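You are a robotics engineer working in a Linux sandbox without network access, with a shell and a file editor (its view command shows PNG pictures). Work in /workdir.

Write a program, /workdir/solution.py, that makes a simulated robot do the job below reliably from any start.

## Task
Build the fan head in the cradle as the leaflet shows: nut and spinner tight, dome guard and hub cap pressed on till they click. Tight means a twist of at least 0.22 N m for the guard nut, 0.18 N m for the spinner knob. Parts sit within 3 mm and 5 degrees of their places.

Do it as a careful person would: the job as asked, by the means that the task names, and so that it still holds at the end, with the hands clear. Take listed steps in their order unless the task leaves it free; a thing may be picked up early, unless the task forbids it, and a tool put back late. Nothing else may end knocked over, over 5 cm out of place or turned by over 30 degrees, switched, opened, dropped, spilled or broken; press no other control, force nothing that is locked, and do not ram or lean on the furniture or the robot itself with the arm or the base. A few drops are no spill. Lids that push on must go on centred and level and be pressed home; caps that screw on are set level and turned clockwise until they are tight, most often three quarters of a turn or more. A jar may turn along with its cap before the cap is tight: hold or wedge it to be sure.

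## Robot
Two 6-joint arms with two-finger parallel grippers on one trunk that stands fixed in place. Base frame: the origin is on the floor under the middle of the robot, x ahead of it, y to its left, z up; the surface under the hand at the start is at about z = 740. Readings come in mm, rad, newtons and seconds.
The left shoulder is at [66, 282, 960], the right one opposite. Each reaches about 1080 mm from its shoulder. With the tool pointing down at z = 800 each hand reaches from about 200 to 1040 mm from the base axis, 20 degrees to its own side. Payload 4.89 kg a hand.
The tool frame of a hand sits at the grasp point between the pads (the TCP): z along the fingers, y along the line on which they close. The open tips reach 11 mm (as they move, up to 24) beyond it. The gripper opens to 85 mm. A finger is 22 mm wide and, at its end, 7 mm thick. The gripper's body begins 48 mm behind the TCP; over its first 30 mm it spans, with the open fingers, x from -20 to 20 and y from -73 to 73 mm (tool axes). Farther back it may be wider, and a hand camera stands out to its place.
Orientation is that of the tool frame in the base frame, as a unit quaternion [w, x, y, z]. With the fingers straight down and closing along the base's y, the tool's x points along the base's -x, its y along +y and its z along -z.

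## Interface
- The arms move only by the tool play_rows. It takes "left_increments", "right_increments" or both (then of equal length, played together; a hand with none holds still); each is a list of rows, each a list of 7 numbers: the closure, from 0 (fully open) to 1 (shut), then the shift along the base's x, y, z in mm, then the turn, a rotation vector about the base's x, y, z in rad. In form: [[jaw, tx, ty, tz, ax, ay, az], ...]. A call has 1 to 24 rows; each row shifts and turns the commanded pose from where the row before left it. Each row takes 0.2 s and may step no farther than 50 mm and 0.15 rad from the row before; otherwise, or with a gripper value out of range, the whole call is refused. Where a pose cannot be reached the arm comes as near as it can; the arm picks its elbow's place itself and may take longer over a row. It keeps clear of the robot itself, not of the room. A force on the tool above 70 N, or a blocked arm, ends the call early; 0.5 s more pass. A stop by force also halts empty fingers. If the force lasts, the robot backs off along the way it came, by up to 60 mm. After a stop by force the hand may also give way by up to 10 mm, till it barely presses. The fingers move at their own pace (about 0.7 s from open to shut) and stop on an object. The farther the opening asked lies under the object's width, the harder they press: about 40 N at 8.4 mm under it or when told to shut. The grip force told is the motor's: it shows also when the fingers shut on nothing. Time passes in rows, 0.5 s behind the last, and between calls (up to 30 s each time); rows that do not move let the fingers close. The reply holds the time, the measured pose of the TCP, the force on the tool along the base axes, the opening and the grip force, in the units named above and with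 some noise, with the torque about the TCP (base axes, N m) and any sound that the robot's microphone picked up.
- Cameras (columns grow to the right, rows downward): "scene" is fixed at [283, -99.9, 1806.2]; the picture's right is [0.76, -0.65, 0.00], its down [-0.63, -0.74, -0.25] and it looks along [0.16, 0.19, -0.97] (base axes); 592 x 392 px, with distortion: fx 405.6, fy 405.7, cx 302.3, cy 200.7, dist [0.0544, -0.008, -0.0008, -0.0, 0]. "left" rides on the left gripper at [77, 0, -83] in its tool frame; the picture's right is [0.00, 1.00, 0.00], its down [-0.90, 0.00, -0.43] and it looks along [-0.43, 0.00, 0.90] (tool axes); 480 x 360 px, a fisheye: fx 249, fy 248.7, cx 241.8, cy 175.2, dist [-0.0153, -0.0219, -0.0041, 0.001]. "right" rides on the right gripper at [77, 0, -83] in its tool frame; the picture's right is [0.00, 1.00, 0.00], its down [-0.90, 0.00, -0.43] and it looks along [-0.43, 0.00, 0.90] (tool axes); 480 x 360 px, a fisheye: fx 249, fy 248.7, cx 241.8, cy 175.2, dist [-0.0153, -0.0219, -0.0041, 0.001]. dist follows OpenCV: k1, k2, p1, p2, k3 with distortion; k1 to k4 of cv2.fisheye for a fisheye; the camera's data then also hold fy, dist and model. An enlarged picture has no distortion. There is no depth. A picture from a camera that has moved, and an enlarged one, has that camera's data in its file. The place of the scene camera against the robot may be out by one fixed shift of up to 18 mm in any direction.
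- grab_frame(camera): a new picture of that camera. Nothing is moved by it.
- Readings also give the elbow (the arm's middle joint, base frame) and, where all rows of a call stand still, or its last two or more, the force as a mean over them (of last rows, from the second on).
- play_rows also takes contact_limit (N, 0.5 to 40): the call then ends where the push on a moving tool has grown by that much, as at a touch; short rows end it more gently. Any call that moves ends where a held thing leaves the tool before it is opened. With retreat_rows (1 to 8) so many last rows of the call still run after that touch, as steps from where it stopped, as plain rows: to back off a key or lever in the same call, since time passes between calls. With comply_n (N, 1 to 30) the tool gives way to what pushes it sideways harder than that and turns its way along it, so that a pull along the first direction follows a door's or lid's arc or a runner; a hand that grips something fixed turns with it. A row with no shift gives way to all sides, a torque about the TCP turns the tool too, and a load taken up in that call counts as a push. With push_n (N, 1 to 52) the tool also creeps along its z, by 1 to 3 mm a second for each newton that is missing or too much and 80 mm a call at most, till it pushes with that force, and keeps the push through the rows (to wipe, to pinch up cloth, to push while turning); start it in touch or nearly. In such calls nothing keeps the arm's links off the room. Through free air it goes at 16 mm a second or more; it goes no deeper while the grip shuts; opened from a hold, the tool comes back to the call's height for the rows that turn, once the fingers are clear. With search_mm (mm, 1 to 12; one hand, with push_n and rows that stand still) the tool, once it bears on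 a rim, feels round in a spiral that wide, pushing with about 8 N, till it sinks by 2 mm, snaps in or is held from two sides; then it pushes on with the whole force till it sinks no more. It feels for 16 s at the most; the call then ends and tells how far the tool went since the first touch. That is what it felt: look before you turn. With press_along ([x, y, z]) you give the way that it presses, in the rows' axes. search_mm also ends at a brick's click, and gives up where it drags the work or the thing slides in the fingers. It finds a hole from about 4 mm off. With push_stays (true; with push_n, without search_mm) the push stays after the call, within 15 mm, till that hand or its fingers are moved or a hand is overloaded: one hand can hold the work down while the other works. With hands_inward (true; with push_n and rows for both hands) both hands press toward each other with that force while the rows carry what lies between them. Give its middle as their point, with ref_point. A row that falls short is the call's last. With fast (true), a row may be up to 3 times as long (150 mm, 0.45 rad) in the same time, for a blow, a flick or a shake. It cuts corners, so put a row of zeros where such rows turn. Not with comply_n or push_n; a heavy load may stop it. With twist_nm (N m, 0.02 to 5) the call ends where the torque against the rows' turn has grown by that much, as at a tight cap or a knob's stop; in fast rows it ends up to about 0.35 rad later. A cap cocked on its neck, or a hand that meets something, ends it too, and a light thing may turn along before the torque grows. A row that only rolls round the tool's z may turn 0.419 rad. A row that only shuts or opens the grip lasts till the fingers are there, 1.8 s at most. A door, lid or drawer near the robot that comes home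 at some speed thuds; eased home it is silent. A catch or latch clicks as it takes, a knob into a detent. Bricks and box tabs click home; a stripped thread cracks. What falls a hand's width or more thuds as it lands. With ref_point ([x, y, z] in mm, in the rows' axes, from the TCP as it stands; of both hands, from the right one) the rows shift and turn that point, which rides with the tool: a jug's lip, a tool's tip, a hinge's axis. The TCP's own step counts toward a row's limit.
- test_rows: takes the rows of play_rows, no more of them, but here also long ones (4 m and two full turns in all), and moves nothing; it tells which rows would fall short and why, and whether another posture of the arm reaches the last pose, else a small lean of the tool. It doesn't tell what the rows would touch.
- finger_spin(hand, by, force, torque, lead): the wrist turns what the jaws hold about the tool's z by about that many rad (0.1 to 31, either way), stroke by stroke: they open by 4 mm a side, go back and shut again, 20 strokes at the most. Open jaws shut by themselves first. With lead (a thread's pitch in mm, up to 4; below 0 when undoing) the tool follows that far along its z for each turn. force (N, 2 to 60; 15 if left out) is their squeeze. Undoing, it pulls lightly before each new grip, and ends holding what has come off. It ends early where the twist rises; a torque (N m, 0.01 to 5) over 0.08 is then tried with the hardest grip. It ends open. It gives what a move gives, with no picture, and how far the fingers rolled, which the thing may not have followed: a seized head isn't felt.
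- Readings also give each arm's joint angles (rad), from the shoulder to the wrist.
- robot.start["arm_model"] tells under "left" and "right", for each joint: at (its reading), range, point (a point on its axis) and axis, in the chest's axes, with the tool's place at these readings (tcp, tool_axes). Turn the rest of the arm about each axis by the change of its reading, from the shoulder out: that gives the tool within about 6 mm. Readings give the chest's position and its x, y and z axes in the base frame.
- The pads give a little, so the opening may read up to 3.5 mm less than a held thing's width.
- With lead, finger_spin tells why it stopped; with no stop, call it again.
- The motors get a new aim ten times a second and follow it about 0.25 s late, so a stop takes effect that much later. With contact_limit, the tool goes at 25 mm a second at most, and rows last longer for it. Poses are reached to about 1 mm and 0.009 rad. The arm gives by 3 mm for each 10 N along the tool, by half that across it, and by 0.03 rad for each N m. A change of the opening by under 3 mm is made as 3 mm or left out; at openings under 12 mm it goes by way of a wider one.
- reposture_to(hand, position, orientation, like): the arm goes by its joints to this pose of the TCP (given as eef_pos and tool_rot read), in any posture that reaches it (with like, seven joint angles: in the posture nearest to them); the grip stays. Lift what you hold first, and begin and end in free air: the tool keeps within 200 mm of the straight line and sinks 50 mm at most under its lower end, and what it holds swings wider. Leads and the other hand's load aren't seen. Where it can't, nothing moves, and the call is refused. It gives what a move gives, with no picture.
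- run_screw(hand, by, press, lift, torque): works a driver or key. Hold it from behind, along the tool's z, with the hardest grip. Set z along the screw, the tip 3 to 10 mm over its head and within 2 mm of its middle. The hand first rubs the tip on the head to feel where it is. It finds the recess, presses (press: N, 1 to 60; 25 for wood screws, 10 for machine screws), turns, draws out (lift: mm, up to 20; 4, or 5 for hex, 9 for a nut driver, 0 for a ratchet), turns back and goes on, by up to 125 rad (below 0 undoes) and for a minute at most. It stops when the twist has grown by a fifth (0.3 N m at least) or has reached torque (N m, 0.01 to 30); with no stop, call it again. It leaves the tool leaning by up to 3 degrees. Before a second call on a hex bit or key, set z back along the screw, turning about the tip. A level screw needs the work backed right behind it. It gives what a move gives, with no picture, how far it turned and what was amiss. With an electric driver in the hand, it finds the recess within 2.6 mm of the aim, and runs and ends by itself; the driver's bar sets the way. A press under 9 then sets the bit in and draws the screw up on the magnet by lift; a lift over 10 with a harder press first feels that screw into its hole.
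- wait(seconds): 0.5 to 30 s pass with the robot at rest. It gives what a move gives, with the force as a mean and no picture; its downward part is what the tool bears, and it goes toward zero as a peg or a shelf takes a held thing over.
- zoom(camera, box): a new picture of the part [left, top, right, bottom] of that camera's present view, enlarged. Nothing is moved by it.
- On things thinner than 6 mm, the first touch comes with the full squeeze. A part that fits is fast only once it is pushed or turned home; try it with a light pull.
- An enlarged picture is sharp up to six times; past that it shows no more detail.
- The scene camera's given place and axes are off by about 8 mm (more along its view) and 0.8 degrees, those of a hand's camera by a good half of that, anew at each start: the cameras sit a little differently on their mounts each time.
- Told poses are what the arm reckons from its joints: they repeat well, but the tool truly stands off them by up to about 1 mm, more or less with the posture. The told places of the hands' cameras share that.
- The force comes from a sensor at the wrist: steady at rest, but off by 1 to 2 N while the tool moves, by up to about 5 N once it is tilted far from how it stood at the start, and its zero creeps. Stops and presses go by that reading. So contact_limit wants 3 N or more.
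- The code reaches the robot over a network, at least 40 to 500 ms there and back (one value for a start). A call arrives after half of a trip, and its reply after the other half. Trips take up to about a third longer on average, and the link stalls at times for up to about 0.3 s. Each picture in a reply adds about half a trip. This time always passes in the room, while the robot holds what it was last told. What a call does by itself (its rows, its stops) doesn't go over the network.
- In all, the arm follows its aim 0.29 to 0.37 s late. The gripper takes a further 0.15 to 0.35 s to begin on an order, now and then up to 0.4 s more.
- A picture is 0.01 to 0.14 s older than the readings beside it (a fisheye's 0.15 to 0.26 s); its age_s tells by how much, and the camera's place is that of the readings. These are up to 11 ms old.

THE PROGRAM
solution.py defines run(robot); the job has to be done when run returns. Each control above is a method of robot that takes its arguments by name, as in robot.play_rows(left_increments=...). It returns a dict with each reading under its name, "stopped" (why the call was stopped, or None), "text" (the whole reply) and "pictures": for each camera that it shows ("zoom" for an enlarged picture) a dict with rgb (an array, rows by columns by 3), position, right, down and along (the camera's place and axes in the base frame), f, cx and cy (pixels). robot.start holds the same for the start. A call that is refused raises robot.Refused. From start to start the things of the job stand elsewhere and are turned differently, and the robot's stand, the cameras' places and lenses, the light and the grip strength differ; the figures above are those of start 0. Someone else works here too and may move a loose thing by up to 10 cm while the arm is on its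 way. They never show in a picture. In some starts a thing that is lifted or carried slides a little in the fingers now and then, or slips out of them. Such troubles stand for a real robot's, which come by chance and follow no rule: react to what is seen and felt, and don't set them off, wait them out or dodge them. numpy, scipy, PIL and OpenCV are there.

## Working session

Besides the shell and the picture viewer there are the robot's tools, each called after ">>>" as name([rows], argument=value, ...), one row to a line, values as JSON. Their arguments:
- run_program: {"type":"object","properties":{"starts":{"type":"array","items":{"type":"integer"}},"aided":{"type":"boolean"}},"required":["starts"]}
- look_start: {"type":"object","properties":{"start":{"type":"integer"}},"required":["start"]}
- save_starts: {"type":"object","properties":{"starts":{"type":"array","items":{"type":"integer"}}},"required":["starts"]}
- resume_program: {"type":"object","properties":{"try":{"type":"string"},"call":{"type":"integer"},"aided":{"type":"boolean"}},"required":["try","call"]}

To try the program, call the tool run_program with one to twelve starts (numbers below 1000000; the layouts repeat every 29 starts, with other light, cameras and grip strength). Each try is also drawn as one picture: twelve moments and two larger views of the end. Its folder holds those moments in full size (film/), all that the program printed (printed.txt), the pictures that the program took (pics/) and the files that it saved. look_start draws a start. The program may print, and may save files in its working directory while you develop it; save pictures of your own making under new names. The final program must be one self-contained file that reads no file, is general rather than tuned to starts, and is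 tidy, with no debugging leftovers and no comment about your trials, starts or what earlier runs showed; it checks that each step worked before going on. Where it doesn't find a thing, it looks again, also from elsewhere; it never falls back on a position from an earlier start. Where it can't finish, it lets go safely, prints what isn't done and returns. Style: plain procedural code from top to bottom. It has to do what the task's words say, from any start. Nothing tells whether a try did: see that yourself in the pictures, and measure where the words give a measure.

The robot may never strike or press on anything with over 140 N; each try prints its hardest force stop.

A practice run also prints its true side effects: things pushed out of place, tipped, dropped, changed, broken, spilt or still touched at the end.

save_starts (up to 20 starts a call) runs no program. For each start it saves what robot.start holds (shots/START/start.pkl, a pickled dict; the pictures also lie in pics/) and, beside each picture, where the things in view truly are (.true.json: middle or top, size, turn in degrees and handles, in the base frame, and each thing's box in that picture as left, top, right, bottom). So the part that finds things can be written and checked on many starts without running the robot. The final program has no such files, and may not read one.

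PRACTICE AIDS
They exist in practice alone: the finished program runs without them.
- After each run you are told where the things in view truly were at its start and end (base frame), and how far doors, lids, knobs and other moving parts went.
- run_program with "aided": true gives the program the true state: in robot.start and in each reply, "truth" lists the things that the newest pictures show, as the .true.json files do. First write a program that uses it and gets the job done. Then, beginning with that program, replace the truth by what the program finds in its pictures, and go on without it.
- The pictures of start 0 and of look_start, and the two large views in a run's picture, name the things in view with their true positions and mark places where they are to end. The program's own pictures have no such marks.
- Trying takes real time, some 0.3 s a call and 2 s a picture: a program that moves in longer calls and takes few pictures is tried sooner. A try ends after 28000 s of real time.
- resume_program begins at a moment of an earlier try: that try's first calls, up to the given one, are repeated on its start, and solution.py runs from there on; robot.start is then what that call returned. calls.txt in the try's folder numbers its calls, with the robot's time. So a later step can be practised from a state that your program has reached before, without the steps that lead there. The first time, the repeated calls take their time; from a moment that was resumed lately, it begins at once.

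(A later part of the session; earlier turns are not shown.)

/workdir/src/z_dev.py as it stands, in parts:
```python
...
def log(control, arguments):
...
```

```bash
cd /workdir; for s in 1 2 4 5; do echo == $s; grep -v "identify\|spin " runs/026_start$s/log.txt | sed 's/np.float[0-9]*//g' | awk '/sight/{getline; next} {print}' | cut -c1-190 | tail -42 | head -22; done
```

```text
== 1
[  39.0] calibrated left [540.64 -29.72 740.  ] 0.16 0.85 [-1.47  4.09  2.29  2.62  3.59  1.99]
[  67.3] calibrated right [540.77 -30.12 740.  ] -0.0 0.74 [-1.43  0.24  7.54  3.77  9.02  3.95]
[  94.6] moving guard nut from [440.2 -73.1 740. ] to [370.77 -70.12 740.  ]
[ 128.0]    HELD guard nut [  1.    -0.46  17.5    0.   104.77] tool [440.  -73.5 784.5  -0.   -0.    0. ] w 38.3
[ 135.6] moving hub cap from [ 521.8 -103.9  740. ] to [ 490.77 -200.12  740.  ]
[ 147.6]    MOVED hub cap [ 520. -105.  746.    0.] -> [ 502. -172.  746.    0.] [740.0, 752.0]
[ 150.7]    MOVED hub cap [ 502. -172.  746.    0.] -> [ 499. -183.  746.    0.] [740.0, 752.0]
[ 185.1]    HELD hub cap [ 0.75  0.08 19.    0.   76.21] tool [ 498.7  -183.1   785.     -0.01   -0.     -0.18] w 35.6
[ 217.0]    HELD fan motor [   1.95   -0.55   25.      0.   -132.89] tool [629.  -20.5 874.    0.    0.   -0. ] w 19.5
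[ 219.3] in hand motor was [-0.46 -0.24 82.  ] now [ 4.04 -0.45 78.62] shares 0.24 0.38 tilt [ 0.25 -0.42] yaw 89.33 at [537.83 -33.   795.42]
            TRUE ([540.0, -31.0], [792.0, 906.0], 'tilt', 0, 'yaw', -90.0)
[ 222.1] seat motor (0, 0) foot 33.3 of 8 at [-0.83 -0.13 33.33] F [-0.6, 0.3, -2.8] [-0.04, 0.04, 0.0]
[ 223.4] in hand motor was [ 4.04 -0.45 78.62] now [ 3.85 -0.87 78.68] shares 0.48 0.53 tilt [0.24 0.03] yaw 90.11 at [540.85 -30.2  785.96]
            TRUE ([542.0, -28.0], [782.0, 897.0], 'tilt', 0, 'yaw', -89.0)
[ 226.2] seat motor (0, 0) foot 33.4 of 8 at [-0.12 -0.28 33.36] F [-0.1, 0.2, -2.9] [-0.02, -0.03, 0.02]
[ 230.0] seat motor [1.8 0. ] foot 35.3 of 8 at [ 2.76 -0.02 35.32] F [-0.3, 0.5, -2.5] [-0.04, -0.07, 0.02]
[ 233.8] seat motor [0.9  1.56] foot 35.7 of 8 at [ 0.98  1.82 35.66] F [-0.5, 0.1, -2.2] [0.04, -0.08, 0.0]
[ 237.7] seat motor [-0.9   1.56] foot 35.8 of 8 at [-1.32  2.32 35.76] F [-0.1, 0.8, -1.8] [-0.06, -0.07, 0.02]
[ 243.5] seat motor [-1.8  0. ] foot 11.5 of 8 at [-1.28 -0.89 11.53] F [-0.5, 0.3, -2.2] [-0.06, -0.05, 0.01]
[ 244.8] in hand motor was [ 3.85 -0.87 78.68] now [ 3.79 -0.72 78.78] shares 0.48 0.48 tilt [-0.27  0.22] yaw 90.03 at [538.67 -30.3  786.23]
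            TRUE ([539.0, -28.0], [782.0, 897.0], 'tilt', 1, 'yaw', -90.0)
[ 249.4] seat motor [-0.9  -1.56] foot 11.5 of 8 at [-1.07 -0.46 11.53] F [-0.9, 0.0, -2.5] [0.02, -0.07, -0.01]
== 2
[ 228.1]    HELD bowl guard [ -0.93  78.94  35.48   0.   -81.46] tool [607.7  238.2  936.8   -0.    -0.     0.01] w 2.7
[ 230.9] in hand bowl guard was [-1.11 79.02 54.78] now [-0.02 77.4  55.07] shares 0.88 0.9 tilt [ 0.05 -0.23] yaw -0.57 at [537.58  68.1  881.53]
            TRUE ([538.0, 69.0], [882.0, 921.0], 'tilt', 0, 'yaw', -82.0)
[ 238.9]    HELD bowl guard [ -0.64  78.4   38.4    0.   -81.89] tool [539.2  -8.4 863.4   0.   -0.   -0. ] w 2.3
[ 240.7]    HELD bowl guard [ -0.94  79.    33.8    4.   -81.89] tool [538.9  -9.  857.8   0.   -0.   -0. ] w 2.3
[ 240.7] seat bowl guard (0, 0) foot 62.7 of 63 at [ 0.06 -0.72 62.73] F [0.6, -1.0, 0.0] [-0.05, 0.06, -0.01]
[ 242.3]    MOVED bowl guard [540.  70. 824.   4.] -> [540.  71. 822.   0.] [803.0, 842.0]
[ 247.8] inspect bowl guard [0.52 1.12 0.1 ] [ 0.03 -0.07] 0.8
            TRUE ([540.0, 71.0], [803.0, 842.0], 'tilt', 0, 'yaw', -82.0)
[ 274.6]    HELD guard nut [  -0.04   -0.43   17.1     0.   -172.89] tool [405.  220.4 906.1   0.    0.   -0. ] w 39.7
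[ 277.2] in hand guard nut was [ 0.17 -0.23 24.2 ] now [-0.09 -1.03 24.32] shares 0.97 0.96 tilt [-0.02  0.04] yaw -0.0 at [539.29  68.92 881.48]
            TRUE ([539.0, 70.0], [882.0, 895.0], 'tilt', 0, 'yaw', -173.0)
[ 284.9] seat guard nut (0, 0) foot 77.1 of 74 at [ 0.03  0.19 77.08] F [0.4, 0.1, -0.3] [-0.02, 0.04, -0.01]
[ 286.7] in hand guard nut was [-0.09 -1.03 24.32] now [-0.36 -0.68 24.22] shares 0.95 0.95 tilt [-0.11  0.1 ] yaw -0.0 at [539.56  69.47 876.48]
            TRUE ([539.0, 70.0], [877.0, 890.0], 'tilt', 0, 'yaw', -173.0)
[ 294.5] seat guard nut (0, 0) foot 76.9 of 74 at [ 0.25 -0.1  76.88] F [0.3, 0.0, -0.3] [0.02, 0.03, -0.01]
[ 303.5] seat guard nut [1.8 0. ] foot 77.8 of 74 at [ 1.45  0.29 77.78] F [0.3, -0.4, 0.3] [0.0, 0.11, 0.01]
[ 312.5] seat guard nut [0.9  1.56] foot 76.4 of 74 at [ 0.59  0.9  76.39] F [1.0, -0.9, -0.7] [-0.04, 0.08, -0.02]
[ 321.6] seat guard nut [-0.9   1.56] foot 77.8 of 74 at [ 0.15  1.25 77.78] F [0.6, -1.1, 0.1] [-0.06, 0.02, 0.0]
[ 330.5] seat guard nut [-1.8  0. ] foot 78.6 of 74 at [-1.39  0.24 78.58] F [2.0, 0.5, 0.2] [-0.04, 0.05, 0.0]
[ 332.3] in hand guard nut was [-0.36 -0.68 24.22] now [-0.24 -0.79 24.53] shares 0.96 0.96 tilt [ 0.14 -0.21] yaw 0.34 at [536.69  69.5  875.66]
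            TRUE ([537.0, 70.0], [876.0, 890.0], 'tilt', 0, 'yaw', -172.0)
== 4
[ 217.0] seat motor (0, 0) foot 9.2 of 8 at [-0.06 -0.21  9.23] F [0.0, -0.1, -3.0] [0.0, 0.02, 0.03]
[ 222.1] inspect motor [-0.09 -0.02  0.8 ] [ 0.27 -0.14] 0.9
            TRUE ([440.0, 70.0], [748.0, 862.0], 'tilt', 0, 'yaw', -90.0)
[ 243.7]    HELD bowl guard [  0.27  78.19  36.51   0.   -26.21] tool [479.2  145.1  937.5   -0.     0.     0.18] w 3.6
[ 245.6] in hand bowl guard was [-0.32 78.75 55.51] now [ 1.27 78.35 55.67] shares 0.85 0.88 tilt [-0.11 -0.32] yaw -10.1 at [437.89  69.76 882.48]
            TRUE ([439.0, 70.0], [882.0, 922.0], 'tilt', 0, 'yaw', -26.0)
[ 254.4]    HELD bowl guard [  0.2   78.6   33.23   2.   -27.  ] tool [440.2   -8.4  856.7   -0.01  -0.     0.  ] w 3.6
[ 254.4] seat bowl guard (0, 0) foot 60.6 of 63 at [-0.34 -0.52 60.56] F [0.1, 0.0, -0.1] [-0.01, 0.02, 0.02]
[ 259.5] inspect bowl guard [0.05 0.62 0.2 ] [-0.14  0.01] 0.82
            TRUE ([440.0, 71.0], [803.0, 842.0], 'tilt', 0, 'yaw', -26.0)
[ 281.6]    HELD guard nut [-1.56  0.14 17.9   0.   43.11] tool [355.4 396.9 906.9  -0.   -0.   -0. ] w 38.7
[ 284.5] in hand guard nut was [-0.28 -0.09 24.3 ] now [-0.97  0.74 24.42] shares 0.97 0.97 tilt [0.12 0.05] yaw -0.0 at [439.52  70.28 882.18]
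            TRUE ([440.0, 70.0], [882.0, 895.0], 'tilt', 0, 'yaw', 43.0)
[ 291.1] seat guard nut (0, 0) foot 78.5 of 74 at [ 0.25 -0.35 78.48] F [0.2, 0.1, -0.1] [0.01, 0.0, 0.02]
[ 292.6] in hand guard nut was [-0.97  0.74 24.42] now [-0.97  0.24 24.78] shares 0.95 0.96 tilt [-0.27  0.13] yaw 0.57 at [439.21  69.95 875.82]
            TRUE ([439.0, 69.0], [876.0, 889.0], 'tilt', 0, 'yaw', 43.0)
[ 299.3] seat guard nut (0, 0) foot 77.4 of 74 at [ 0.59 -0.09 77.42] F [0.3, 0.6, 0.7] [-0.03, 0.01, 0.02]
[ 307.4] seat guard nut [1.8 0. ] foot 77.7 of 74 at [ 1.49  0.01 77.72] F [-0.2, 0.0, 0.3] [0.0, 0.02, 0.02]
[ 315.5] seat guard nut [0.9  1.56] foot 77.3 of 74 at [ 1.24  1.7  77.32] F [-0.2, -0.2, -0.2] [0.02, -0.01, 0.01]
[ 323.6] seat guard nut [-0.9   1.56] foot 77.8 of 74 at [-0.11  1.01 77.82] F [0.9, -0.2, 0.4] [0.05, 0.07, 0.02]
[ 331.5] seat guard nut [-1.8  0. ] foot 79.5 of 74 at [-2.01 -0.19 79.52] F [0.0, -0.4, 1.0] [0.01, 0.04, 0.01]
[ 333.0] in hand guard nut was [-0.97  0.24 24.78] now [-1.27  0.35 24.71] shares 0.99 0.97 tilt [ 0.01 -0.04] yaw 0.0 at [436.77  70.75 875.68]
== 5
[  42.5] calibrated left [439.03 171.04 740.  ] -0.1 0.97 [-1.36  0.16 -4.17 -3.94  4.88 -1.69]
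[  76.1] calibrated right [440.23 170.88 740.  ] 0.1 1.0 [  7.82 -10.1   -2.86  -3.75  -1.99  -2.06]
[ 108.6] moving guard nut from [438.3 263.6 740. ] to [320.23 300.88 740.  ]
[ 144.7]    HELD guard nut [ -1.06   0.18  17.4    0.   114.16] tool [437.3  265.8  893.4    0.    -0.    -1.05] w 39.5
[ 157.7] moving spinner knob from [547.4 197.8 740. ] to [480.23 340.88 740.  ]
[ 182.3]    HELD spinner knob [  -0.76    0.34   18.4     0.   -157.  ] tool [547.2 197.7 786.4  -0.   -0.    0. ] w 26.2
[ 220.5]    HELD fan motor [  0.25   0.05  24.9    0.   147.  ] tool [332.2 161.  873.9  -0.   -0.    0. ] w 19.2
[ 222.9] in hand motor was [ 0.86  0.35 82.2 ] now [ 0.96  0.24 81.99] shares 0.62 0.62 tilt [-0.41 -0.37] yaw 90.14 at [439.08 170.98 792.11]
            TRUE ([440.0, 171.0], [792.0, 906.0], 'tilt', 0, 'yaw', -180.0)
[ 226.8] seat motor (0, 0) foot 28.4 of 8 at [ 0.12 -0.46 28.42] F [-0.9, -1.4, -4.1] [-0.01, -0.07, 0.01]
[ 228.4] in hand motor was [ 0.96  0.24 81.99] now [ 0.85 -0.04 81.88] shares 0.56 0.68 tilt [ 0.26 -0.32] yaw 90.82 at [439.24 171.37 786.63]
            TRUE ([441.0, 172.0], [786.0, 901.0], 'tilt', 1, 'yaw', -180.0)
[ 233.9] seat motor (0, 0) foot 13.9 of 8 at [ 0.38 -0.63 13.95] F [-0.1, -0.9, -3.4] [0.01, -0.02, 0.02]
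[ 240.1] seat motor [1.8 0. ] foot 16.0 of 8 at [ 0.9   0.04 16.03] F [-0.5, -0.6, -3.3] [0.0, -0.07, 0.02]
[ 245.3] seat motor [0.9  1.56] foot 30.0 of 8 at [ 1.71  1.28 30.03] F [-0.6, -0.8, -2.9] [-0.01, -0.08, 0.0]
[ 250.5] seat motor [-0.9   1.56] foot 30.3 of 8 at [-0.32  1.   30.34] F [-0.3, -1.8, -2.9] [-0.11, -0.04, -0.01]
[ 255.6] seat motor [-1.8  0. ] foot 30.0 of 8 at [-0.51  0.85 30.02] F [-0.3, -1.5, -2.8] [-0.03, -0.1, 0.03]
[ 257.1] in hand motor was [ 0.85 -0.04 81.88] now [ 0.89  0.17 81.86] shares 0.68 0.62 tilt [-0.1  -0.15] yaw 90.57 at [436.79 171.63 786.65]
            TRUE ([438.0, 172.0], [785.0, 901.0], 'tilt', 2, 'yaw', 179.0)
[ 260.9] seat motor [-0.9  -1.56] foot 31.8 of 8 at [-2.17 -1.29 31.76] F [-0.2, -0.2, -3.0] [0.04, -0.07, 0.02]
[ 262.5] in hand motor was [ 0.89  0.17 81.86] now [ 1.01  0.06 82.  ] shares 0.65 0.68 tilt [ 0.28 -0.17] yaw 89.63 at [437.06 169.85 786.22]
            TRUE ([438.0, 170.0], [785.0, 901.0], 'tilt', 2, 'yaw', 179.0)
```

```bash
cd /workdir; cat > dev/lg.sh <<'E'
#!/bin/bash
# short log: lg.sh run_dir [pattern to drop]
sed 's/np.float[0-9]*//g' /workdir/runs/$1/log.txt | awk '/ sight /{s=$0; getline t; if (t !~ /TRUE/) print t; next} {print}' | grep -v "identify\|${2:-zzzz}" | sed 's/  */ /g' | cut -c1-170
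E
chmod +x dev/lg.sh; for s in 3 7; do echo == $s; dev/lg.sh 026_start$s "in hand\|TRUE"; done
```

```text
== 3
[ 43.5] calibrated left [589.29 120.95 740. ] -0.14 0.99 [ 4.23 -0.44 -1.08 2.51 -1.13 -9.27]
[ 78.4] calibrated right [589.42 120.7 740. ] 0.02 0.98 [ 2.89 1.04 9.67 0.42 -0.22 1.57]
[ 113.2] moving hub cap from [680.6 108. 740. ] to [469.42 250.7 740. ]
[ 139.4] MOVED hub cap [681. 106. 746. 0.] -> [730. 38. 746. 0.] [740.0, 752.0]
[ 182.6] HELD hub cap [ 0.29 -0.23 18.9 0. 47.84] tool [729.2 38.4 893.9 -0. 0. 0.53] w 35.6
[ 225.4] HELD fan motor [ -0.45 -0. 25.6 0. 108.89] tool [466.6 109. 874.6 -0. 0. 0. ] w 19.6
[ 233.7] seat motor (0, 0) foot 8.2 of 8 at [ 0.07 -0.77 8.21] F [-0.2, 0.3, -1.9] [-0.06, -0.05, 0.0]
[ 240.5] inspect motor [-0.05 -0.25 1.21] [ 0.19 -0.19] 0.98
[ 267.5] HELD bowl guard [ 0.39 78.26 35.8 0. 80.79] tool [623.2 199.9 937.5 0. -0. 0.18] w 3.2
[ 277.9] HELD bowl guard [ 1.16 79.14 31.66 4. 80. ] tool [591.1 41.8 869.5 0. -0. 0. ] w 3.2
[ 277.9] seat bowl guard (0, 0) foot 74.3 of 63 at [ 0.62 -0.76 74.31] F [-0.1, -3.0, 2.0] [-0.03, -0.02, -0.03]
[ 280.0] HELD bowl guard [ 0.77 78.23 34.36 1. 80. ] tool [590.7 42.7 931.2 0. -0. 0. ] w 3.2
[ 290.0] seat bowl guard (0, 0) foot 61.8 of 63 at [ 0.12 -0.24 61.79] F [0.2, -0.5, 0.7] [-0.04, 0.02, 0.01]
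[ 296.6] inspect bowl guard [0.13 1.01 0.37] [-0.1 -0.16] 0.83
[ 324.5] HELD guard nut [ 0.23 -0.3 17.1 0. -166.89] tool [400.2 193.3 906.1 -0. -0. -0. ] w 38.8
[ 335.3] seat guard nut (0, 0) foot 73.3 of 74 at [ 0.15 0.02 73.27] F [-0.9, 0.5, 1.1] [-0.11, -0.08, 0.02]
[ 408.4] MOVED guard nut [590. 120. 820. 0.] -> [590. 120. 817. 0.] [810.0, 823.0]
[ 408.4] spin fingers rolled: 15.708; strokes: 7 [589.9 119.8 833.6 0. 0. 0.02]
[ 478.0] MOVED guard nut [590. 120. 817. 0.] -> [590. 120. 814. 0.] [807.0, 820.0]
[ 478.0] spin fingers rolled: 15.708; strokes: 7 [589.6 120.1 831.3 0. 0. 0.01]
[ 520.0] spin fingers rolled: 6.475; strokes: 5; stopped: the twist at the wrist rose to the torque asked for [589.8 119.8 833.5 0.01 -0. -0.4 ]
[ 525.3] inspect guard nut [ 0.34 -0.15 -0.36] [0.15 0.09] 0.94
[ 560.4] HELD fan impeller [ -0.44 0.1 28.2 0. -18.11] tool [427.5 -45.1 924.2 0. -0. 0. ] w 34.0
[ 570.5] seat impeller (0, 0) foot 81.6 of 82 at [-0.01 -0.05 81.58] F [-0.3, 0.8, 0.6] [-0.09, -0.01, 0.02]
[ 576.9] inspect impeller [ 0.13 0. -0.17] [ 0.16 -0.18] 0.99
[ 611.3] HELD spinner knob [ -1.64 -0.2 17.8 0. -54.11] tool [417.4 435.2 907.8 -0. 0. 0. ] w 26.4
[ 619.1] seat spinner knob (0, 0) foot 115.9 of 116 at [ -0.37 0.21 115.94] F [-0.5, 0.4, 1.0] [-0.02, 0.04, 0.0]
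[ 690.2] MOVED spinner knob [590. 121. 864. 0.] -> [590. 120. 861. 0.] [853.0, 870.0]
[ 690.2] spin fingers rolled: 15.708; strokes: 7 [589.9 120.3 877.4 -0. 0. 0.01]
[ 759.4] spin fingers rolled: 15.708; strokes: 7 [589.5 120.2 877.5 0.01 0. 0.01]
[ 799.8] spin fingers rolled: 6.545; strokes: 5; stopped: the twist at the wrist rose to the torque asked for [589.2 120.7 878.7 -0. 0. -0.78]
[ 805.7] inspect spinner knob [-0.19 -0.46 -1.03] [-0.03 -0.14] 0.98
[ 841.6] HELD dome guard [ 0.17 -0.4 35.4 0. -53.11] tool [653.1 -64.6 950.4 0. -0. 0. ] w 43.6
[ 850.6] seat dome guard (0, 0) foot 94.5 of 94 at [ 0.45 -0.04 94.52] F [-1.7, 0.1, 0.9] [0.0, -0.12, -0.02]
[ 862.1] press 20 None [589.9 120.9 908.8 0. -0. -0. ] [-1.5, -0.4, 19.4]
[ 864.3] ! play_rows ['heard: snap']
[ 864.3] press 32 snap [589.5 121.4 907.7 0. -0. -0.01] [-3.0, -1.6, 31.2]
[ 871.4] inspect dome guard [-0.26 0.5 -0.18] [-0.1 -0.03] 0.88
[ 905.7] HELD hub cap [-1.4 0.13 18.7 0. 47.23] tool [468.6 251.8 935.7 0. -0. -0. ] w 35.6
[ 912.8] seat hub cap (0, 0) foot 144.7 of 145 at [ 0.11 -0.47 144.74] F [-0.2, 0.9, 1.5] [-0.07, 0.02, -0.01]
[ 923.8] ! play_rows ['heard: snap']
[ 923.8] press 20 snap [589.1 121.4 920.5 -0. -0.01 -0. ] [-3.8, 1.3, 20.9]
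[ 931.0] inspect hub cap [ 0.16 0.3 -0.73] [ 0.27 -0.2 ] 0.93
[ 935.0] END ['motor', 'bowl guard', 'guard nut', 'impeller', 'spinner knob', 'dome guard', 'hub cap'] 11.26
== 7
[ 35.8] calibrated left [439.15 21.23 740. ] -0.19 0.96 [ 3.51 8.31 5.27 3.45 -1.76 9.17]
[ 63.2] calibrated right [440.22 20.25 740. ] -0.08 0.8 [ -1.44 -0.59 -1.22 -12.41 11.28 2.3 ]
[ 89.5] moving spinner knob from [509.9 92.1 740. ] to [470.22 190.25 740. ]
[ 119.2] HELD spinner knob [ -0.83 0.43 18.1 0. -57.87] tool [509.3 91.4 895.1 0. 0. 0.17] w 26.4
[ 120.9] ! play_rows ['heard: thud', 'stopped in row 6 (left hand): the held thing left the tool; the commanded pose is now the measured one']
[ 120.9] HELD spinner knob [-25.41 -20.64 148.01 0. -86.29] tool [472.8 182.5 896.1 0. 0. -0.47] w 0.0
[ 147.7] HELD fan motor [-0.56 0.1 26.2 0. 23. ] tool [328.6 198.9 874.2 0. 0.01 0. ] w 19.6
[ 154.8] seat motor (0, 0) foot 7.9 of 8 at [ 0.57 -0.58 7.91] F [0.0, 0.3, -2.8] [-0.03, -0.02, -0.01]
[ 159.8] inspect motor [-0.36 0.05 0.56] [0.17 0.22] 0.88
[ 181.2] HELD bowl guard [ -0.47 78.36 36.21 0. 104. ] tool [365.6 270.5 936.9 0. 0. 0. ] w 3.6
[ 184.0] HELD bowl guard [ -1.47 78.65 36.41 1. 100. ] tool [438.6 -56.8 937.1 0. 0. 0. ] w 3.2
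[ 192.5] HELD bowl guard [ -1.26 78.77 33.48 2. 100. ] tool [438.6 -58.5 857.1 -0.01 -0. 0. ] w 3.2
[ 192.5] seat bowl guard (0, 0) foot 61.3 of 63 at [ 0.19 -0.79 61.31] F [0.0, -1.6, 0.9] [-0.01, -0.03, -0.02]
[ 197.4] inspect bowl guard [0.25 0.96 0.06] [-0.03 -0.02] 0.78
[ 219.0] HELD guard nut [ -0.84 0.06 18.4 0. -88.89] tool [275.2 111.9 906.4 0. 0. -0. ] w 40.0
[ 227.9] seat guard nut (0, 0) foot 73.3 of 74 at [ 0.1 -0.01 73.32] F [0.2, 0.0, 0.8] [0.02, -0.03, -0.01]
[ 285.7] MOVED guard nut [439. 20. 820. 0.] -> [440. 20. 817. 0.] [810.0, 823.0]
[ 285.7] spin fingers rolled: 15.708; strokes: 6 [439.8 19.8 832.1 -0.01 0.01 -3.13]
[ 348.1] MOVED guard nut [440. 20. 817. 0.] -> [440. 20. 814. 0.] [807.0, 820.0]
[ 348.1] spin fingers rolled: 15.708; strokes: 6 [439.5 19.7 832.1 0. -0.01 -3.14]
[ 393.6] spin fingers rolled: 6.789; strokes: 5; stopped: the twist at the wrist rose to the torque asked for [439.2 19.8 834.3 0.01 -0.01 -0.61]
[ 397.9] inspect guard nut [ 0.32 -0.04 -0.09] [ 0.25 -0.03] 0.88
[ 425.4] HELD fan impeller [ -1.2 -0.29 28.1 0. 131.89] tool [286.8 -83.6 924.1 -0. -0. 0. ] w 33.6
[ 433.6] seat impeller (0, 0) foot 81.7 of 82 at [-0.14 -0.01 81.7 ] F [-0.3, -0.7, 0.3] [0.08, 0.0, 0.03]
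[ 438.3] inspect impeller [-0.08 0.25 -0.43] [-0.02 -0.28] 1.0
[ 479.4] HELD spinner knob [ -1.05 0.8 18.7 0. -24.16] tool [486.2 154.1 908.7 -0. -0. -1.57] w 26.4
[ 486.3] seat spinner knob (0, 0) foot 115.8 of 116 at [ 0.12 -0.03 115.85] F [-1.1, -0.2, 1.2] [0.05, -0.09, 0.0]
[ 543.8] MOVED spinner knob [440. 20. 864. 0.] -> [440. 20. 861. 0.] [853.0, 870.0]
[ 543.8] spin fingers rolled: 15.708; strokes: 6 [439. 19.7 878.3 0.01 0. -3.14]
[ 604.3] spin fingers rolled: 15.708; strokes: 6 [438.9 19.9 876.5 -0.01 -0.01 -3.15]
[ 647.5] spin fingers rolled: 6.405; strokes: 5; stopped: the twist at the wrist rose to the torque asked for [439.3 20.1 879.1 -0. -0.01 -0.38]
[ 651.3] inspect spinner knob [-0.28 0.02 0.22] [ 0.09 -0.06] 1.0
[ 679.0] HELD dome guard [ 0.47 -0.17 35.3 0. -89. ] tool [ 481.4 -190.9 950.3 0. -0. 0. ] w 44.0
[ 686.7] seat dome guard (0, 0) foot 94.5 of 94 at [ 0.12 0.27 94.46] F [-0.7, -0.7, 2.1] [0.15, -0.08, 0.03]
[ 695.5] press 20 None [440.6 20.4 909.5 -0. -0. 0. ] [-4.4, -0.6, 19.1]
[ 698.0] ! play_rows ['heard: snap']
[ 698.0] press 32 snap [440.2 21. 907.5 0. -0. 0. ] [-4.5, -2.7, 30.1]
[ 698.9] ! play_rows ['stopped in row 3 (right hand): the held thing left the tool; the commanded pose is now the measured one']
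[ 702.8] inspect dome guard [-0.27 0.66 -0.32] [-0.22 -0.22] 0.89
[ 724.3] HELD hub cap [-1.4 0.4 18.9 0. 87.89] tool [ 304.6 -241.4 935.9 0. -0. 0. ] w 36.0
[ 730.3] seat hub cap (0, 0) foot 144.9 of 145 at [ -0.12 0.22 144.94] F [-1.1, -0.1, 1.0] [0.08, -0.03, 0.01]
[ 737.4] ! play_rows ['heard: snap']
[ 739.3] press 20 None [440.8 20.5 921.9 0. -0. 0. ] [-3.4, -2.7, 20.5]
[ 741.1] press 32 None [440.9 20.6 921.8 0. -0. 0. ] [-6.3, -2.7, 31.9]
[ 743.0] press 44 None [441. 20.9 921.5 0. -0. -0. ] [-6.0, -3.0, 42.8]
[ 743.8] ! play_rows ['stopped in row 3 (right hand): the held thing left the tool; the commanded pose is now the measured one']
[ 746.5] END ['motor', 'bowl guard', 'guard nut', 'impeller', 'spinner knob', 'dome guard'] 10.76
```

```bash
cd /workdir; for s in 6 8; do echo == $s; dev/lg.sh 026_start$s "in hand\|TRUE\|spin "; done
```

```text
== 6
[ 38.6] calibrated left [540.48 -30.95 740. ] -0.16 0.93 [-1.3 3.84 6.15 -9.14 7.56 9.81]
[ 67.7] calibrated right [541.93 -31.69 740. ] -0.19 0.75 [-1.45 -1.49 9.8 -2.48 2.61 -5.55]
[ 128.9] HELD fan motor [ 0.55 0.1 25.3 0. 179.89] tool [348.6 144.9 876.3 -0. 0. 0. ] w 19.6
[ 131.4] HELD fan motor [ 0.95 0.04 25.31 0. -179.54] tool [540.1 -31. 876.3 -0. 0.01 -0.01] w 19.6
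[ 137.8] seat motor (0, 0) foot 8.1 of 8 at [ 0.61 -0.1 8.13] F [0.5, 0.7, -2.3] [-0.09, 0.06, 0.02]
[ 143.3] inspect motor [-0.1 0.2 0.93] [0.09 0.18] 0.92
[ 164.8] HELD bowl guard [ 0.24 78.09 34.96 0. 157.1 ] tool [507.7 58.2 936.3 -0. 0. -0.18] w 2.9
[ 175.6] seat bowl guard (0, 0) foot 61.5 of 63 at [ 0.06 -0.59 61.53] F [0.6, -0.4, 0.6] [-0.18, 0.12, 0.02]
[ 180.7] inspect bowl guard [0.23 0.79 0.38] [-0.31 -0.07] 0.81
[ 202.9] HELD guard nut [ 0.86 -0.34 18.8 0. 135.11] tool [327.9 60.3 906.8 0. 0. -0. ] w 38.5
[ 212.3] seat guard nut (0, 0) foot 73.5 of 74 at [ 0.04 -0.34 73.49] F [-0.4, 0.9, 0.5] [-0.09, -0.04, 0.0]
[ 271.2] MOVED guard nut [540. -30. 820. 0.] -> [540. -30. 817. 0.] [810.0, 823.0]
[ 334.1] MOVED guard nut [540. -30. 817. 0.] -> [540. -30. 814. 0.] [807.0, 820.0]
[ 384.1] inspect guard nut [ 0.57 0.13 -0.24] [ 0.02 -0.13] 0.85
[ 413.8] HELD fan impeller [ 1.3 0. 28.7 0. -165. ] tool [ 348.3 -124. 924.7 0. -0. 0. ] w 34.1
[ 422.6] seat impeller (0, 0) foot 81.2 of 82 at [-0.26 -0.44 81.25] F [0.1, 0.1, 0.5] [-0.02, 0.01, 0.0]
[ 427.4] inspect impeller [ 0.02 -0.12 -0.52] [ 0.19 -0.33] 0.95
[ 455.3] HELD spinner knob [ -0.16 -0.37 17.2 0. 134.89] tool [448.8 327.4 908.2 -0. -0. 0. ] w 26.4
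[ 462.0] seat spinner knob (0, 0) foot 115.8 of 116 at [ -0.07 0.29 115.78] F [-0.5, 0.2, 0.1] [-0.04, 0.08, -0.01]
[ 519.4] MOVED spinner knob [540. -30. 864. 0.] -> [540. -30. 861. 0.] [853.0, 870.0]
[ 628.8] inspect spinner knob [-0.23 -0.3 0.55] [-0.06 0.03] 1.0
[ 656.7] MOVED dome guard [ 562. -202. 769. 0.] -> [ 562. -205. 769. 0.] [740.0, 798.0]
[ 658.0] HELD dome guard [ 1.6 -0.7 34.9 0. -84. ] tool [ 563.6 -204.3 817.9 0. -0. 0. ] w 43.6
[ 668.9] seat dome guard (0, 0) foot 94.8 of 94 at [-0.05 0.82 94.79] F [0.1, 0.9, 0.1] [0.07, 0.03, -0.01]
[ 678.5] press 20 None [542.6 -32. 909.2 0. -0. 0. ] [-2.4, -1.4, 19.6]
[ 680.4] ! play_rows ['heard: snap']
[ 680.4] press 32 snap [542. -31.9 908.2 0. -0. -0. ] [-5.8, -1.5, 33.5]
[ 685.5] inspect dome guard [ 0.13 -0.2 -0.26] [-0.16 -0.29] 0.83
[ 708.5] HELD hub cap [ 0.56 0.3 19.8 0. -159. ] tool [ 390.6 -291.3 936.8 0. 0. 0. ] w 36.1
[ 714.9] seat hub cap (0, 0) foot 144.6 of 145 at [ 0.36 -0.19 144.61] F [-0.1, -0.2, 1.5] [0.03, 0.01, 0.01]
[ 723.8] ! play_rows ['heard: snap']
[ 723.8] press 20 snap [541.8 -30.9 920.5 0. -0. -0. ] [-3.9, -0.6, 19.5]
[ 729.5] inspect hub cap [ 0.49 -0.23 -1.2 ] [ 0.52 -0.02] 0.93
[ 732.5] END ['motor', 'bowl guard', 'guard nut', 'impeller', 'spinner knob', 'dome guard', 'hub cap'] 10.39
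== 8
[ 37.6] calibrated left [491.35 70.6 740. ] -0.41 0.82 [-1.08 -2.66 1.01 -1.32 10.01 3.37]
[ 67.0] calibrated right [490.16 70.03 740. ] 0.17 0.97 [-1.05 -0.96 7.44 -4.25 -7.89 -7.27]
[ 95.4] moving guard nut from [406.6 58.6 740. ] to [430.16 230.03 740. ]
[ 126.0] HELD guard nut [ 1.33 -0.3 17.8 0. -76.89] tool [408.3 59.3 892.8 -0. -0. -0. ] w 38.9
[ 136.3] moving spinner knob from [452.1 144.8 740. ] to [500.16 240.03 740. ]
[ 159.7] HELD spinner knob [ 1.28 -0.17 18.2 0. 71.26] tool [453.8 142. 895.2 -0. 0. -1.05] w 25.2
[ 196.5] HELD fan motor [ 1.65 0.3 25.3 0. -99. ] tool [570.7 140.6 874.3 0. 0. 0. ] w 19.7
[ 203.4] seat motor (0, 0) foot 8.5 of 8 at [-0.03 0.01 8.48] F [0.1, -0.5, -2.6] [0.02, -0.07, 0.01]
[ 209.2] inspect motor [-0.29 0.12 0.65] [ 0.17 -0.06] 1.0
[ 231.2] ! play_rows ['heard: thud', 'stopped in row 6 (left hand): the held thing left the tool; the commanded pose is now the measured one']
[ 231.2] HELD bowl guard [ 8.33 143.67 174.05 5. -154.77] tool [549.8 287.3 938. 0. 0.01 -0. ] w 0.0
[ 232.8] HELD bowl guard [ 8.31 145.67 179.05 0. -154.77] tool [549.8 287.3 938. 0. 0.01 -0. ] w 28.1
[ 234.4] HELD bowl guard [ 8. 145.77 230.95 0. -154.77] tool [549.8 287.2 989.9 0. 0.01 -0. ] w 48.1
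[ 236.1] HELD bowl guard [ -9.22 66.03 230.65 0. -154.77] tool [532.9 367. 989.7 0. 0.01 -0. ] w 48.1
[ 239.4] HELD bowl guard [ -7.43 65.27 341.26 0. -155.34] tool [ 532.6 367. 1100.1 0. -0. 0.01] w 48.1
[ 241.1] HELD bowl guard [ 68.14 14.95 341. 0. -154.77] tool [ 608.4 417.1 1100.1 0. -0. -0. ] w 48.1
[ 244.4] HELD bowl guard [ 7.13 116.85 340.74 0. -154.89] tool [ 547.9 317.5 1100.2 -0. 0. -0. ] w 48.1
[ 248.2] HELD bowl guard [ -13.4 -0.75 331.31 0. -154.89] tool [ 527.6 435.1 1090.3 -0. 0. -0. ] w 48.1
[ 249.9] HELD bowl guard [ -13.4 -1.15 230.91 0. -154.89] tool [527.6 435.1 989.9 -0. 0. -0. ] w 48.1
[ 253.6] HELD bowl guard [ 0.93 77.71 230.9 0. -155.23] tool [542.7 355.3 989.9 -0. 0. 0. ] w 28.1
[ 255.6] HELD bowl guard [ 0.91 78. 88. 0. -155.23] tool [542.4 355. 847. -0. 0. 0. ] w 28.1
[ 258.7] HELD bowl guard [ 1.07 77.91 58. 0. -155.23] tool [542.5 355.1 817. -0. 0. 0. ] w 28.1
[ 262.8] HELD bowl guard [ 2.1 78.49 36.6 0. -154.66] tool [542.7 354.5 795.6 0. 0. -0.01] w 28.1
[ 264.4] HELD bowl guard [ -0.69 78.6 35.6 0. -156.23] tool [542.7 354.4 795.6 -0. 0. 0. ] w 2.9
[ 266.3] HELD bowl guard [ -0.08 77.6 36.4 0. -156.23] tool [542.3 354.4 937.4 -0. 0. 0. ] w 2.9
[ 276.2] HELD bowl guard [ -0.33 78.84 33.01 1. -156.66] tool [489.2 -7.5 871.8 -0.01 0. -0.01] w 3.2
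[ 276.2] seat bowl guard (0, 0) foot 76.6 of 63 at [ 0.67 -0.43 76.64] F [-0.1, -1.1, 0.0] [0.04, 0.01, 0.02]
[ 284.8] HELD bowl guard [ -0.87 78.32 35.34 1. -156.23] tool [489.3 -6.6 863.9 -0.02 -0. 0. ] w 2.9
[ 286.6] seat bowl guard (0, 0) foot 63.1 of 63 at [-0.16 0.11 63.11] F [0.6, -2.0, 1.3] [-0.02, -0.06, -0.05]
[ 292.1] inspect bowl guard [-0.19 0.53 0.56] [-0.09 -0.42] 0.82
[ 314.5] HELD guard nut [ 0.9 0.12 12.2 0. -75. ] tool [429.9 230.9 906.2 -0. -0. 0. ] w 38.3
[ 323.7] seat guard nut (0, 0) foot 73.7 of 74 at [ 0.52 -0.09 73.7 ] F [0.2, -1.0, 0.3] [0.11, -0.01, 0.01]
[ 384.6] MOVED guard nut [489. 71. 820. 0.] -> [490. 70. 817. 0.] [810.0, 823.0]
[ 449.5] MOVED guard nut [490. 70. 817. 0.] -> [490. 70. 814. 0.] [807.0, 820.0]
[ 501.3] inspect guard nut [ 0.36 -0.33 -0.3 ] [ 0.19 -0.09] 0.89
[ 531.1] HELD fan impeller [ -0.66 -0.01 27.7 0. -70. ] tool [351.4 -70.1 924.7 0. 0. 0. ] w 32.5
[ 539.6] seat impeller (0, 0) foot 81.6 of 82 at [ 0.04 0.27 81.61] F [-0.1, -0.2, 0.7] [0.06, -0.07, 0.02]
[ 544.8] inspect impeller [-0.02 -0.02 -0.17] [0.18 0.06] 0.96
[ 574.9] HELD spinner knob [ 0.95 0.55 18. 0. 70.87] tool [501.1 237. 908. 0. -0. 0.53] w 25.2
[ 580.6] seat spinner knob (0, 0) foot 116.0 of 116 at [ -0.52 -0.62 115.98] F [-0.7, -0.9, 0.2] [0.08, 0.0, 0.0]
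[ 641.0] MOVED spinner knob [490. 70. 864. 0.] -> [489. 71. 861. 0.] [853.0, 870.0]
[ 755.0] inspect spinner knob [-0.47 -0.53 0.27] [ 0.02 -0.1 ] 1.0
[ 785.2] HELD dome guard [ -0.1 -0.03 35.6 0. -86. ] tool [ 541.9 -112.9 950.6 -0. -0. 0. ] w 44.1
[ 793.0] seat dome guard (0, 0) foot 94.2 of 94 at [ 0.38 0.28 94.18] F [-0.2, 0.5, 1.6] [-0.05, 0.04, 0.04]
[ 802.5] press 20 None [490.6 70.4 909.1 -0. -0. 0. ] [-2.7, -2.2, 20.5]
[ 805.4] ! play_rows ['heard: snap']
[ 805.4] press 32 snap [490.2 70.5 908. -0. -0. 0. ] [-5.2, -2.6, 31.2]
[ 810.6] inspect dome guard [-0.15 0.54 -0.16] [-0.19 0.06] 0.93
[ 834.2] HELD hub cap [ -0.72 -0.64 18.9 0. -174. ] tool [ 319.2 -208.4 935.9 0. -0. 0. ] w 35.7
[ 840.7] seat hub cap (0, 0) foot 144.7 of 145 at [ 0.32 0.42 144.66] F [-0.5, 0.7, 1.2] [-0.01, -0.04, 0.04]
[ 850.0] ! play_rows ['heard: snap']
[ 850.0] press 20 snap [489.8 70.3 920.6 0. -0.01 0. ] [-3.6, -0.4, 19.0]
[ 855.9] inspect hub cap [ 0.38 0.53 -0.94] [0.25 0.12] 0.88
[ 858.9] END ['motor', 'bowl guard', 'guard nut', 'impeller', 'spinner knob', 'dome guard', 'hub cap'] 11.45
```

```bash
cd /workdir; tail -14 runs/026_start7/log.txt | cut -c1-200; tail -16 runs/026_start7/calls.txt | cut -c1-200; grep -A3 "HELD guard nut" runs/026_start8/log.txt | cut -c1-200; grep -h "in hand" runs/026_start[3678]/log.txt | sed 's/  */ /g' | cut -c1-170
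```

```text
[ 708.1] sight hub cap [ 306.85 -239.98  740.  ] 0.0 [0.93, 0.93, 0.47]
            TRUE ([307.0, -241.0], [740.0, 752.0], 'tilt', 0, 'yaw', 88.0)
[ 716.5] sight hub cap [ 305.42 -241.27  740.  ] 0.0 [0.93, 0.92, 0.47]
            TRUE ([307.0, -241.0], [740.0, 752.0], 'tilt', 0, 'yaw', 88.0)
[ 724.3]    HELD hub cap [-1.4   0.4  18.9   0.   87.89] tool [ 304.6 -241.4  935.9    0.    -0.     0. ] w 36.0
[ 727.0] in hand hub cap was [-0.02  0.13 25.2 ] now [-0.78 -0.18 25.88] shares 0.87 0.94 tilt [ 0.98 -0.08] yaw -0.11 at [440.78  20.42 909.72]
            TRUE ([442.0, 20.0], [910.0, 922.0], 'tilt', 0, 'yaw', 88.0)
[ 730.3] seat hub cap (0, 0) foot 144.9 of 145 at [ -0.12   0.22 144.94] F [-1.1, -0.1, 1.0] [0.08, -0.03, 0.01]
[ 737.4]    ! play_rows ['heard: snap']
[ 739.3] press 20 None [440.8  20.5 921.9   0.   -0.    0. ] [-3.4, -2.7, 20.5]
[ 741.1] press 32 None [440.9  20.6 921.8   0.   -0.    0. ] [-6.3, -2.7, 31.9]
[ 743.0] press 44 None [441.   20.9 921.5   0.   -0.   -0. ] [-6.0, -3.0, 42.8]
[ 743.8]    ! play_rows ['stopped in row 3 (right hand): the held thing left the tool; the commanded pose is now the measured one']
[ 746.5] END ['motor', 'bowl guard', 'guard nut', 'impeller', 'spinner knob', 'dome guard'] 10.76
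268 724.3 s play_rows
269 727.0 s play_rows
270 727.0 s zoom
271 728.3 s play_rows
272 730.3 s play_rows
273 731.6 s play_rows
274 733.0 s play_rows
275 734.4 s play_rows
276 735.6 s play_rows
277 737.4 s play_rows
278 739.3 s play_rows
279 741.1 s play_rows
280 743.0 s play_rows
281 743.8 s play_rows
282 745.1 s play_rows
283 746.5 s play_rows
[ 126.0]    HELD guard nut [  1.33  -0.3   17.8    0.   -76.89] tool [408.3  59.3 892.8  -0.   -0.   -0. ] w 38.9
[ 136.3] moving spinner knob from [452.1 144.8 740. ] to [500.16 240.03 740.  ]
[ 141.0] sight spinner knob [452.92 143.96 740.  ] 0.0 [0.98, 0.98, 0.48]
            TRUE ([452.0, 142.0], [740.0, 756.0], 'tilt', 0, 'yaw', 9.0)
--
[ 314.5]    HELD guard nut [  0.9    0.12  12.2    0.   -75.  ] tool [429.9 230.9 906.2  -0.   -0.    0. ] w 38.3
[ 316.7] in hand guard nut was [-0.48 -0.17 24.2 ] now [-1.08  0.08 18.79] shares 0.18 0.93 tilt [-0.57 -0.19] yaw 0.0 at [492.38  70.44 887.61]
            TRUE ([490.0, 71.0], [888.0, 901.0], 'tilt', 0, 'yaw', -75.0)
[ 323.7] seat guard nut (0, 0) foot 73.7 of 74 at [ 0.52 -0.09 73.7 ] F [0.2, -1.0, 0.3] [0.11, -0.01, 0.01]
[ 227.7] in hand motor was [-0.31 0.07 82.9 ] now [-0.05 0.39 82.8 ] shares 0.76 0.8 tilt [-0.52 0.22] yaw -0.07 at [589.42 121.48 792.41]
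[ 269.9] in hand bowl guard was [-0.02 78.88 56. ] now [ 1.3 78.28 55.34] shares 0.91 0.91 tilt [ 0.02 -0.29] yaw -10.21 at [588.11 120.2 883.27]
[ 280.0] in hand bowl guard was [ 1.3 78.28 55.34] now [ 1.75 78.94 53.76] shares 0.93 0.93 tilt [ 0.53 -1.45] yaw -10.2 at [589.06 121.74 877.6 ]
[ 327.1] in hand guard nut was [ 0.16 -0.56 24.1 ] now [ 0.27 0.52 24.53] shares 0.96 0.94 tilt [-0.03 -0.01] yaw 0.11 at [589.48 122.72 881.57]
[ 563.0] in hand impeller was [ 0.03 -0.12 41.8 ] now [ 0.07 0.45 41.92] shares 0.94 0.94 tilt [ 0.34 -0.13] yaw 72.51 at [589.51 120.65 882.28]
[ 614.6] in hand spinner knob was [ 0.12 -0.02 26. ] now [-0.07 0.56 25.76] shares 0.98 0.9 tilt [-0.09 0.11] yaw 0.0 at [589.11 121.21 882.54]
[ 844.0] in hand dome guard was [ 0.9 -0.21 63.9 ] now [ 0.56 0.46 64.08] shares 0.68 0.68 tilt [-0.26 0.06] yaw 0.0 at [589.77 121.86 885.82]
[ 908.2] in hand hub cap was [ 0.19 -0.19 24.9 ] now [-0.14 0.54 25.66] shares 0.94 0.92 tilt [ 0.63 -0.47] yaw -0.11 at [590.05 121.69 910.04]
[ 132.7] in hand motor was [-0.15 -0.05 82.3 ] now [-0.03 -0.86 82.19] shares 0.76 0.83 tilt [ 0.27 -0.4 ] yaw 0.01 at [539.43 -31.72 792.12]
[ 166.9] in hand bowl guard was [ 0.67 78.76 54.32] now [-0. 76.29 54.66] shares 0.84 0.84 tilt [0.16 0.14] yaw 10.21 at [540.54 -33.23 881.53]
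[ 205.2] in hand guard nut was [ 0.14 0.41 24.8 ] now [-0.12 -1.39 25.01] shares 0.96 0.94 tilt [-0.06 -0.27] yaw -0.0 at [540.81 -32.04 881.09]
[ 416.1] in hand impeller was [-0.19 -0.24 42.6 ] now [ 0.33 -2.52 43.35] shares 0.91 0.64 tilt [-0.06 -0.01] yaw 14.57 at [541.67 -34.12 880.85]
[ 458.4] in hand spinner knob was [-0.04 0.15 25.8 ] now [-0.26 -1.01 25.42] shares 0.91 0.88 tilt [-0.06 -0.01] yaw 0.0 at [540.91 -31.56 882.78]
[ 663.4] in hand dome guard was [ 0.23 0.02 63.9 ] now [ 0.11 -0.6 63.61] shares 0.33 0.4 tilt [-0.46 0.11] yaw 0.0 at [541.89 -32.5 886.39]
[ 711.2] in hand hub cap was [-0.21 0.25 25.6 ] now [-0.92 -2.18 26.3 ] shares 0.92 0.88 tilt [ 0.93 -0.14] yaw 0.0 at [542.92 -34.13 910.1 ]
[ 149.9] in hand motor was [-0.51 0.21 83. ] now [-0.41 0.55 83.1 ] shares 0.79 0.83 tilt [0.2 0.25] yaw 0.16 at [438.66 21.82 791.8 ]
[ 184.0] in hand bowl guard was [-0.15 77.94 55.91] now [-0.51 79.38 55.16] shares 0.87 0.86 tilt [ 0.18 -0.73] yaw 0.0 at [439. 22.8 882.26]
[ 221.0] in hand guard nut was [-0.57 -0.32 24.6 ] now [-0.7 0.87 24.58] shares 0.96 0.95 tilt [-0.02 0.17] yaw 0.0 at [439.55 21.87 881.32]
[ 427.4] in hand impeller was [-0.14 -0.45 42.3 ] now [-0.48 -0.45 42.7 ] shares 0.92 0.9 tilt [-0.15 -0.29] yaw 41.64 at [440.48 20.24 881.1 ]
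[ 483.1] in hand spinner knob was [-0.03 -0.02 26.8 ] now [-0.52 1.2 26.45] shares 0.9 0.9 tilt [0.22 0.24] yaw 89.38 at [440.28 22.69 882.25]
[ 681.3] in hand dome guard was [ 0.63 -0. 64.3 ] now [ 0.76 -0.28 64.54] shares 0.7 0.7 tilt [-0.27 -0.21] yaw -0.12 at [439.97 19.78 885.16]
[ 727.0] in hand hub cap was [-0.02 0.13 25.2 ] now [-0.78 -0.18 25.88] shares 0.87 0.94 tilt [ 0.98 -0.08] yaw -0.11 at [440.78 20.42 909.72]
[ 198.3] in hand motor was [ 0.26 -0.06 82.2 ] now [ 0.27 -0.03 81.93] shares 0.81 0.81 tilt [0.3 0.05] yaw 90.39 at [490.87 70.83 792.68]
[ 269.5] in hand bowl guard was [-0.43 78.47 55.6 ] now [-2.36 78.24 54.38] shares 0.85 0.85 tilt [ 0.1 -0.54] yaw -0.0 at [492.13 70.94 882.86]
[ 277.7] in hand bowl guard was [-2.36 78.24 54.38] now [-2.14 78.89 53.44] shares 0.9 0.93 tilt [ 0.06 -0.87] yaw -0.58 at [491.91 71.34 877.08]
[ 316.7] in hand guard nut was [-0.48 -0.17 24.2 ] now [-1.08 0.08 18.79] shares 0.18 0.93 tilt [-0.57 -0.19] yaw 0.0 at [492.38 70.44 887.61]
[ 533.3] in hand impeller was [-0.17 0. 42. ] now [-0.07 -0.11 42.39] shares 0.91 0.91 tilt [-0.1 0.35] yaw 19.96 at [489.98 70.36 881.01]
[ 577.1] in hand spinner knob was [ 0.02 -0.25 26. ] now [-0.18 -0.12 25.62] shares 0.97 0.97 tilt [-0.04 -0. ] yaw -30.36 at [491.23 70.58 882.58]
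[ 787.4] in hand dome guard was [ 0.31 0.21 64.5 ] now [-0.2 0.12 64.92] shares 0.71 0.71 tilt [-0.31 0.08] yaw 0.0 at [490.8 69.39 885.88]
[ 837.1] in hand hub cap was [-0.03 0.29 25.1 ] now [-0.47 0.1 25.85] shares 0.83 0.85 tilt [ 0.67 -0.04] yaw 0.0 at [491.17 70.06 909.95]
```

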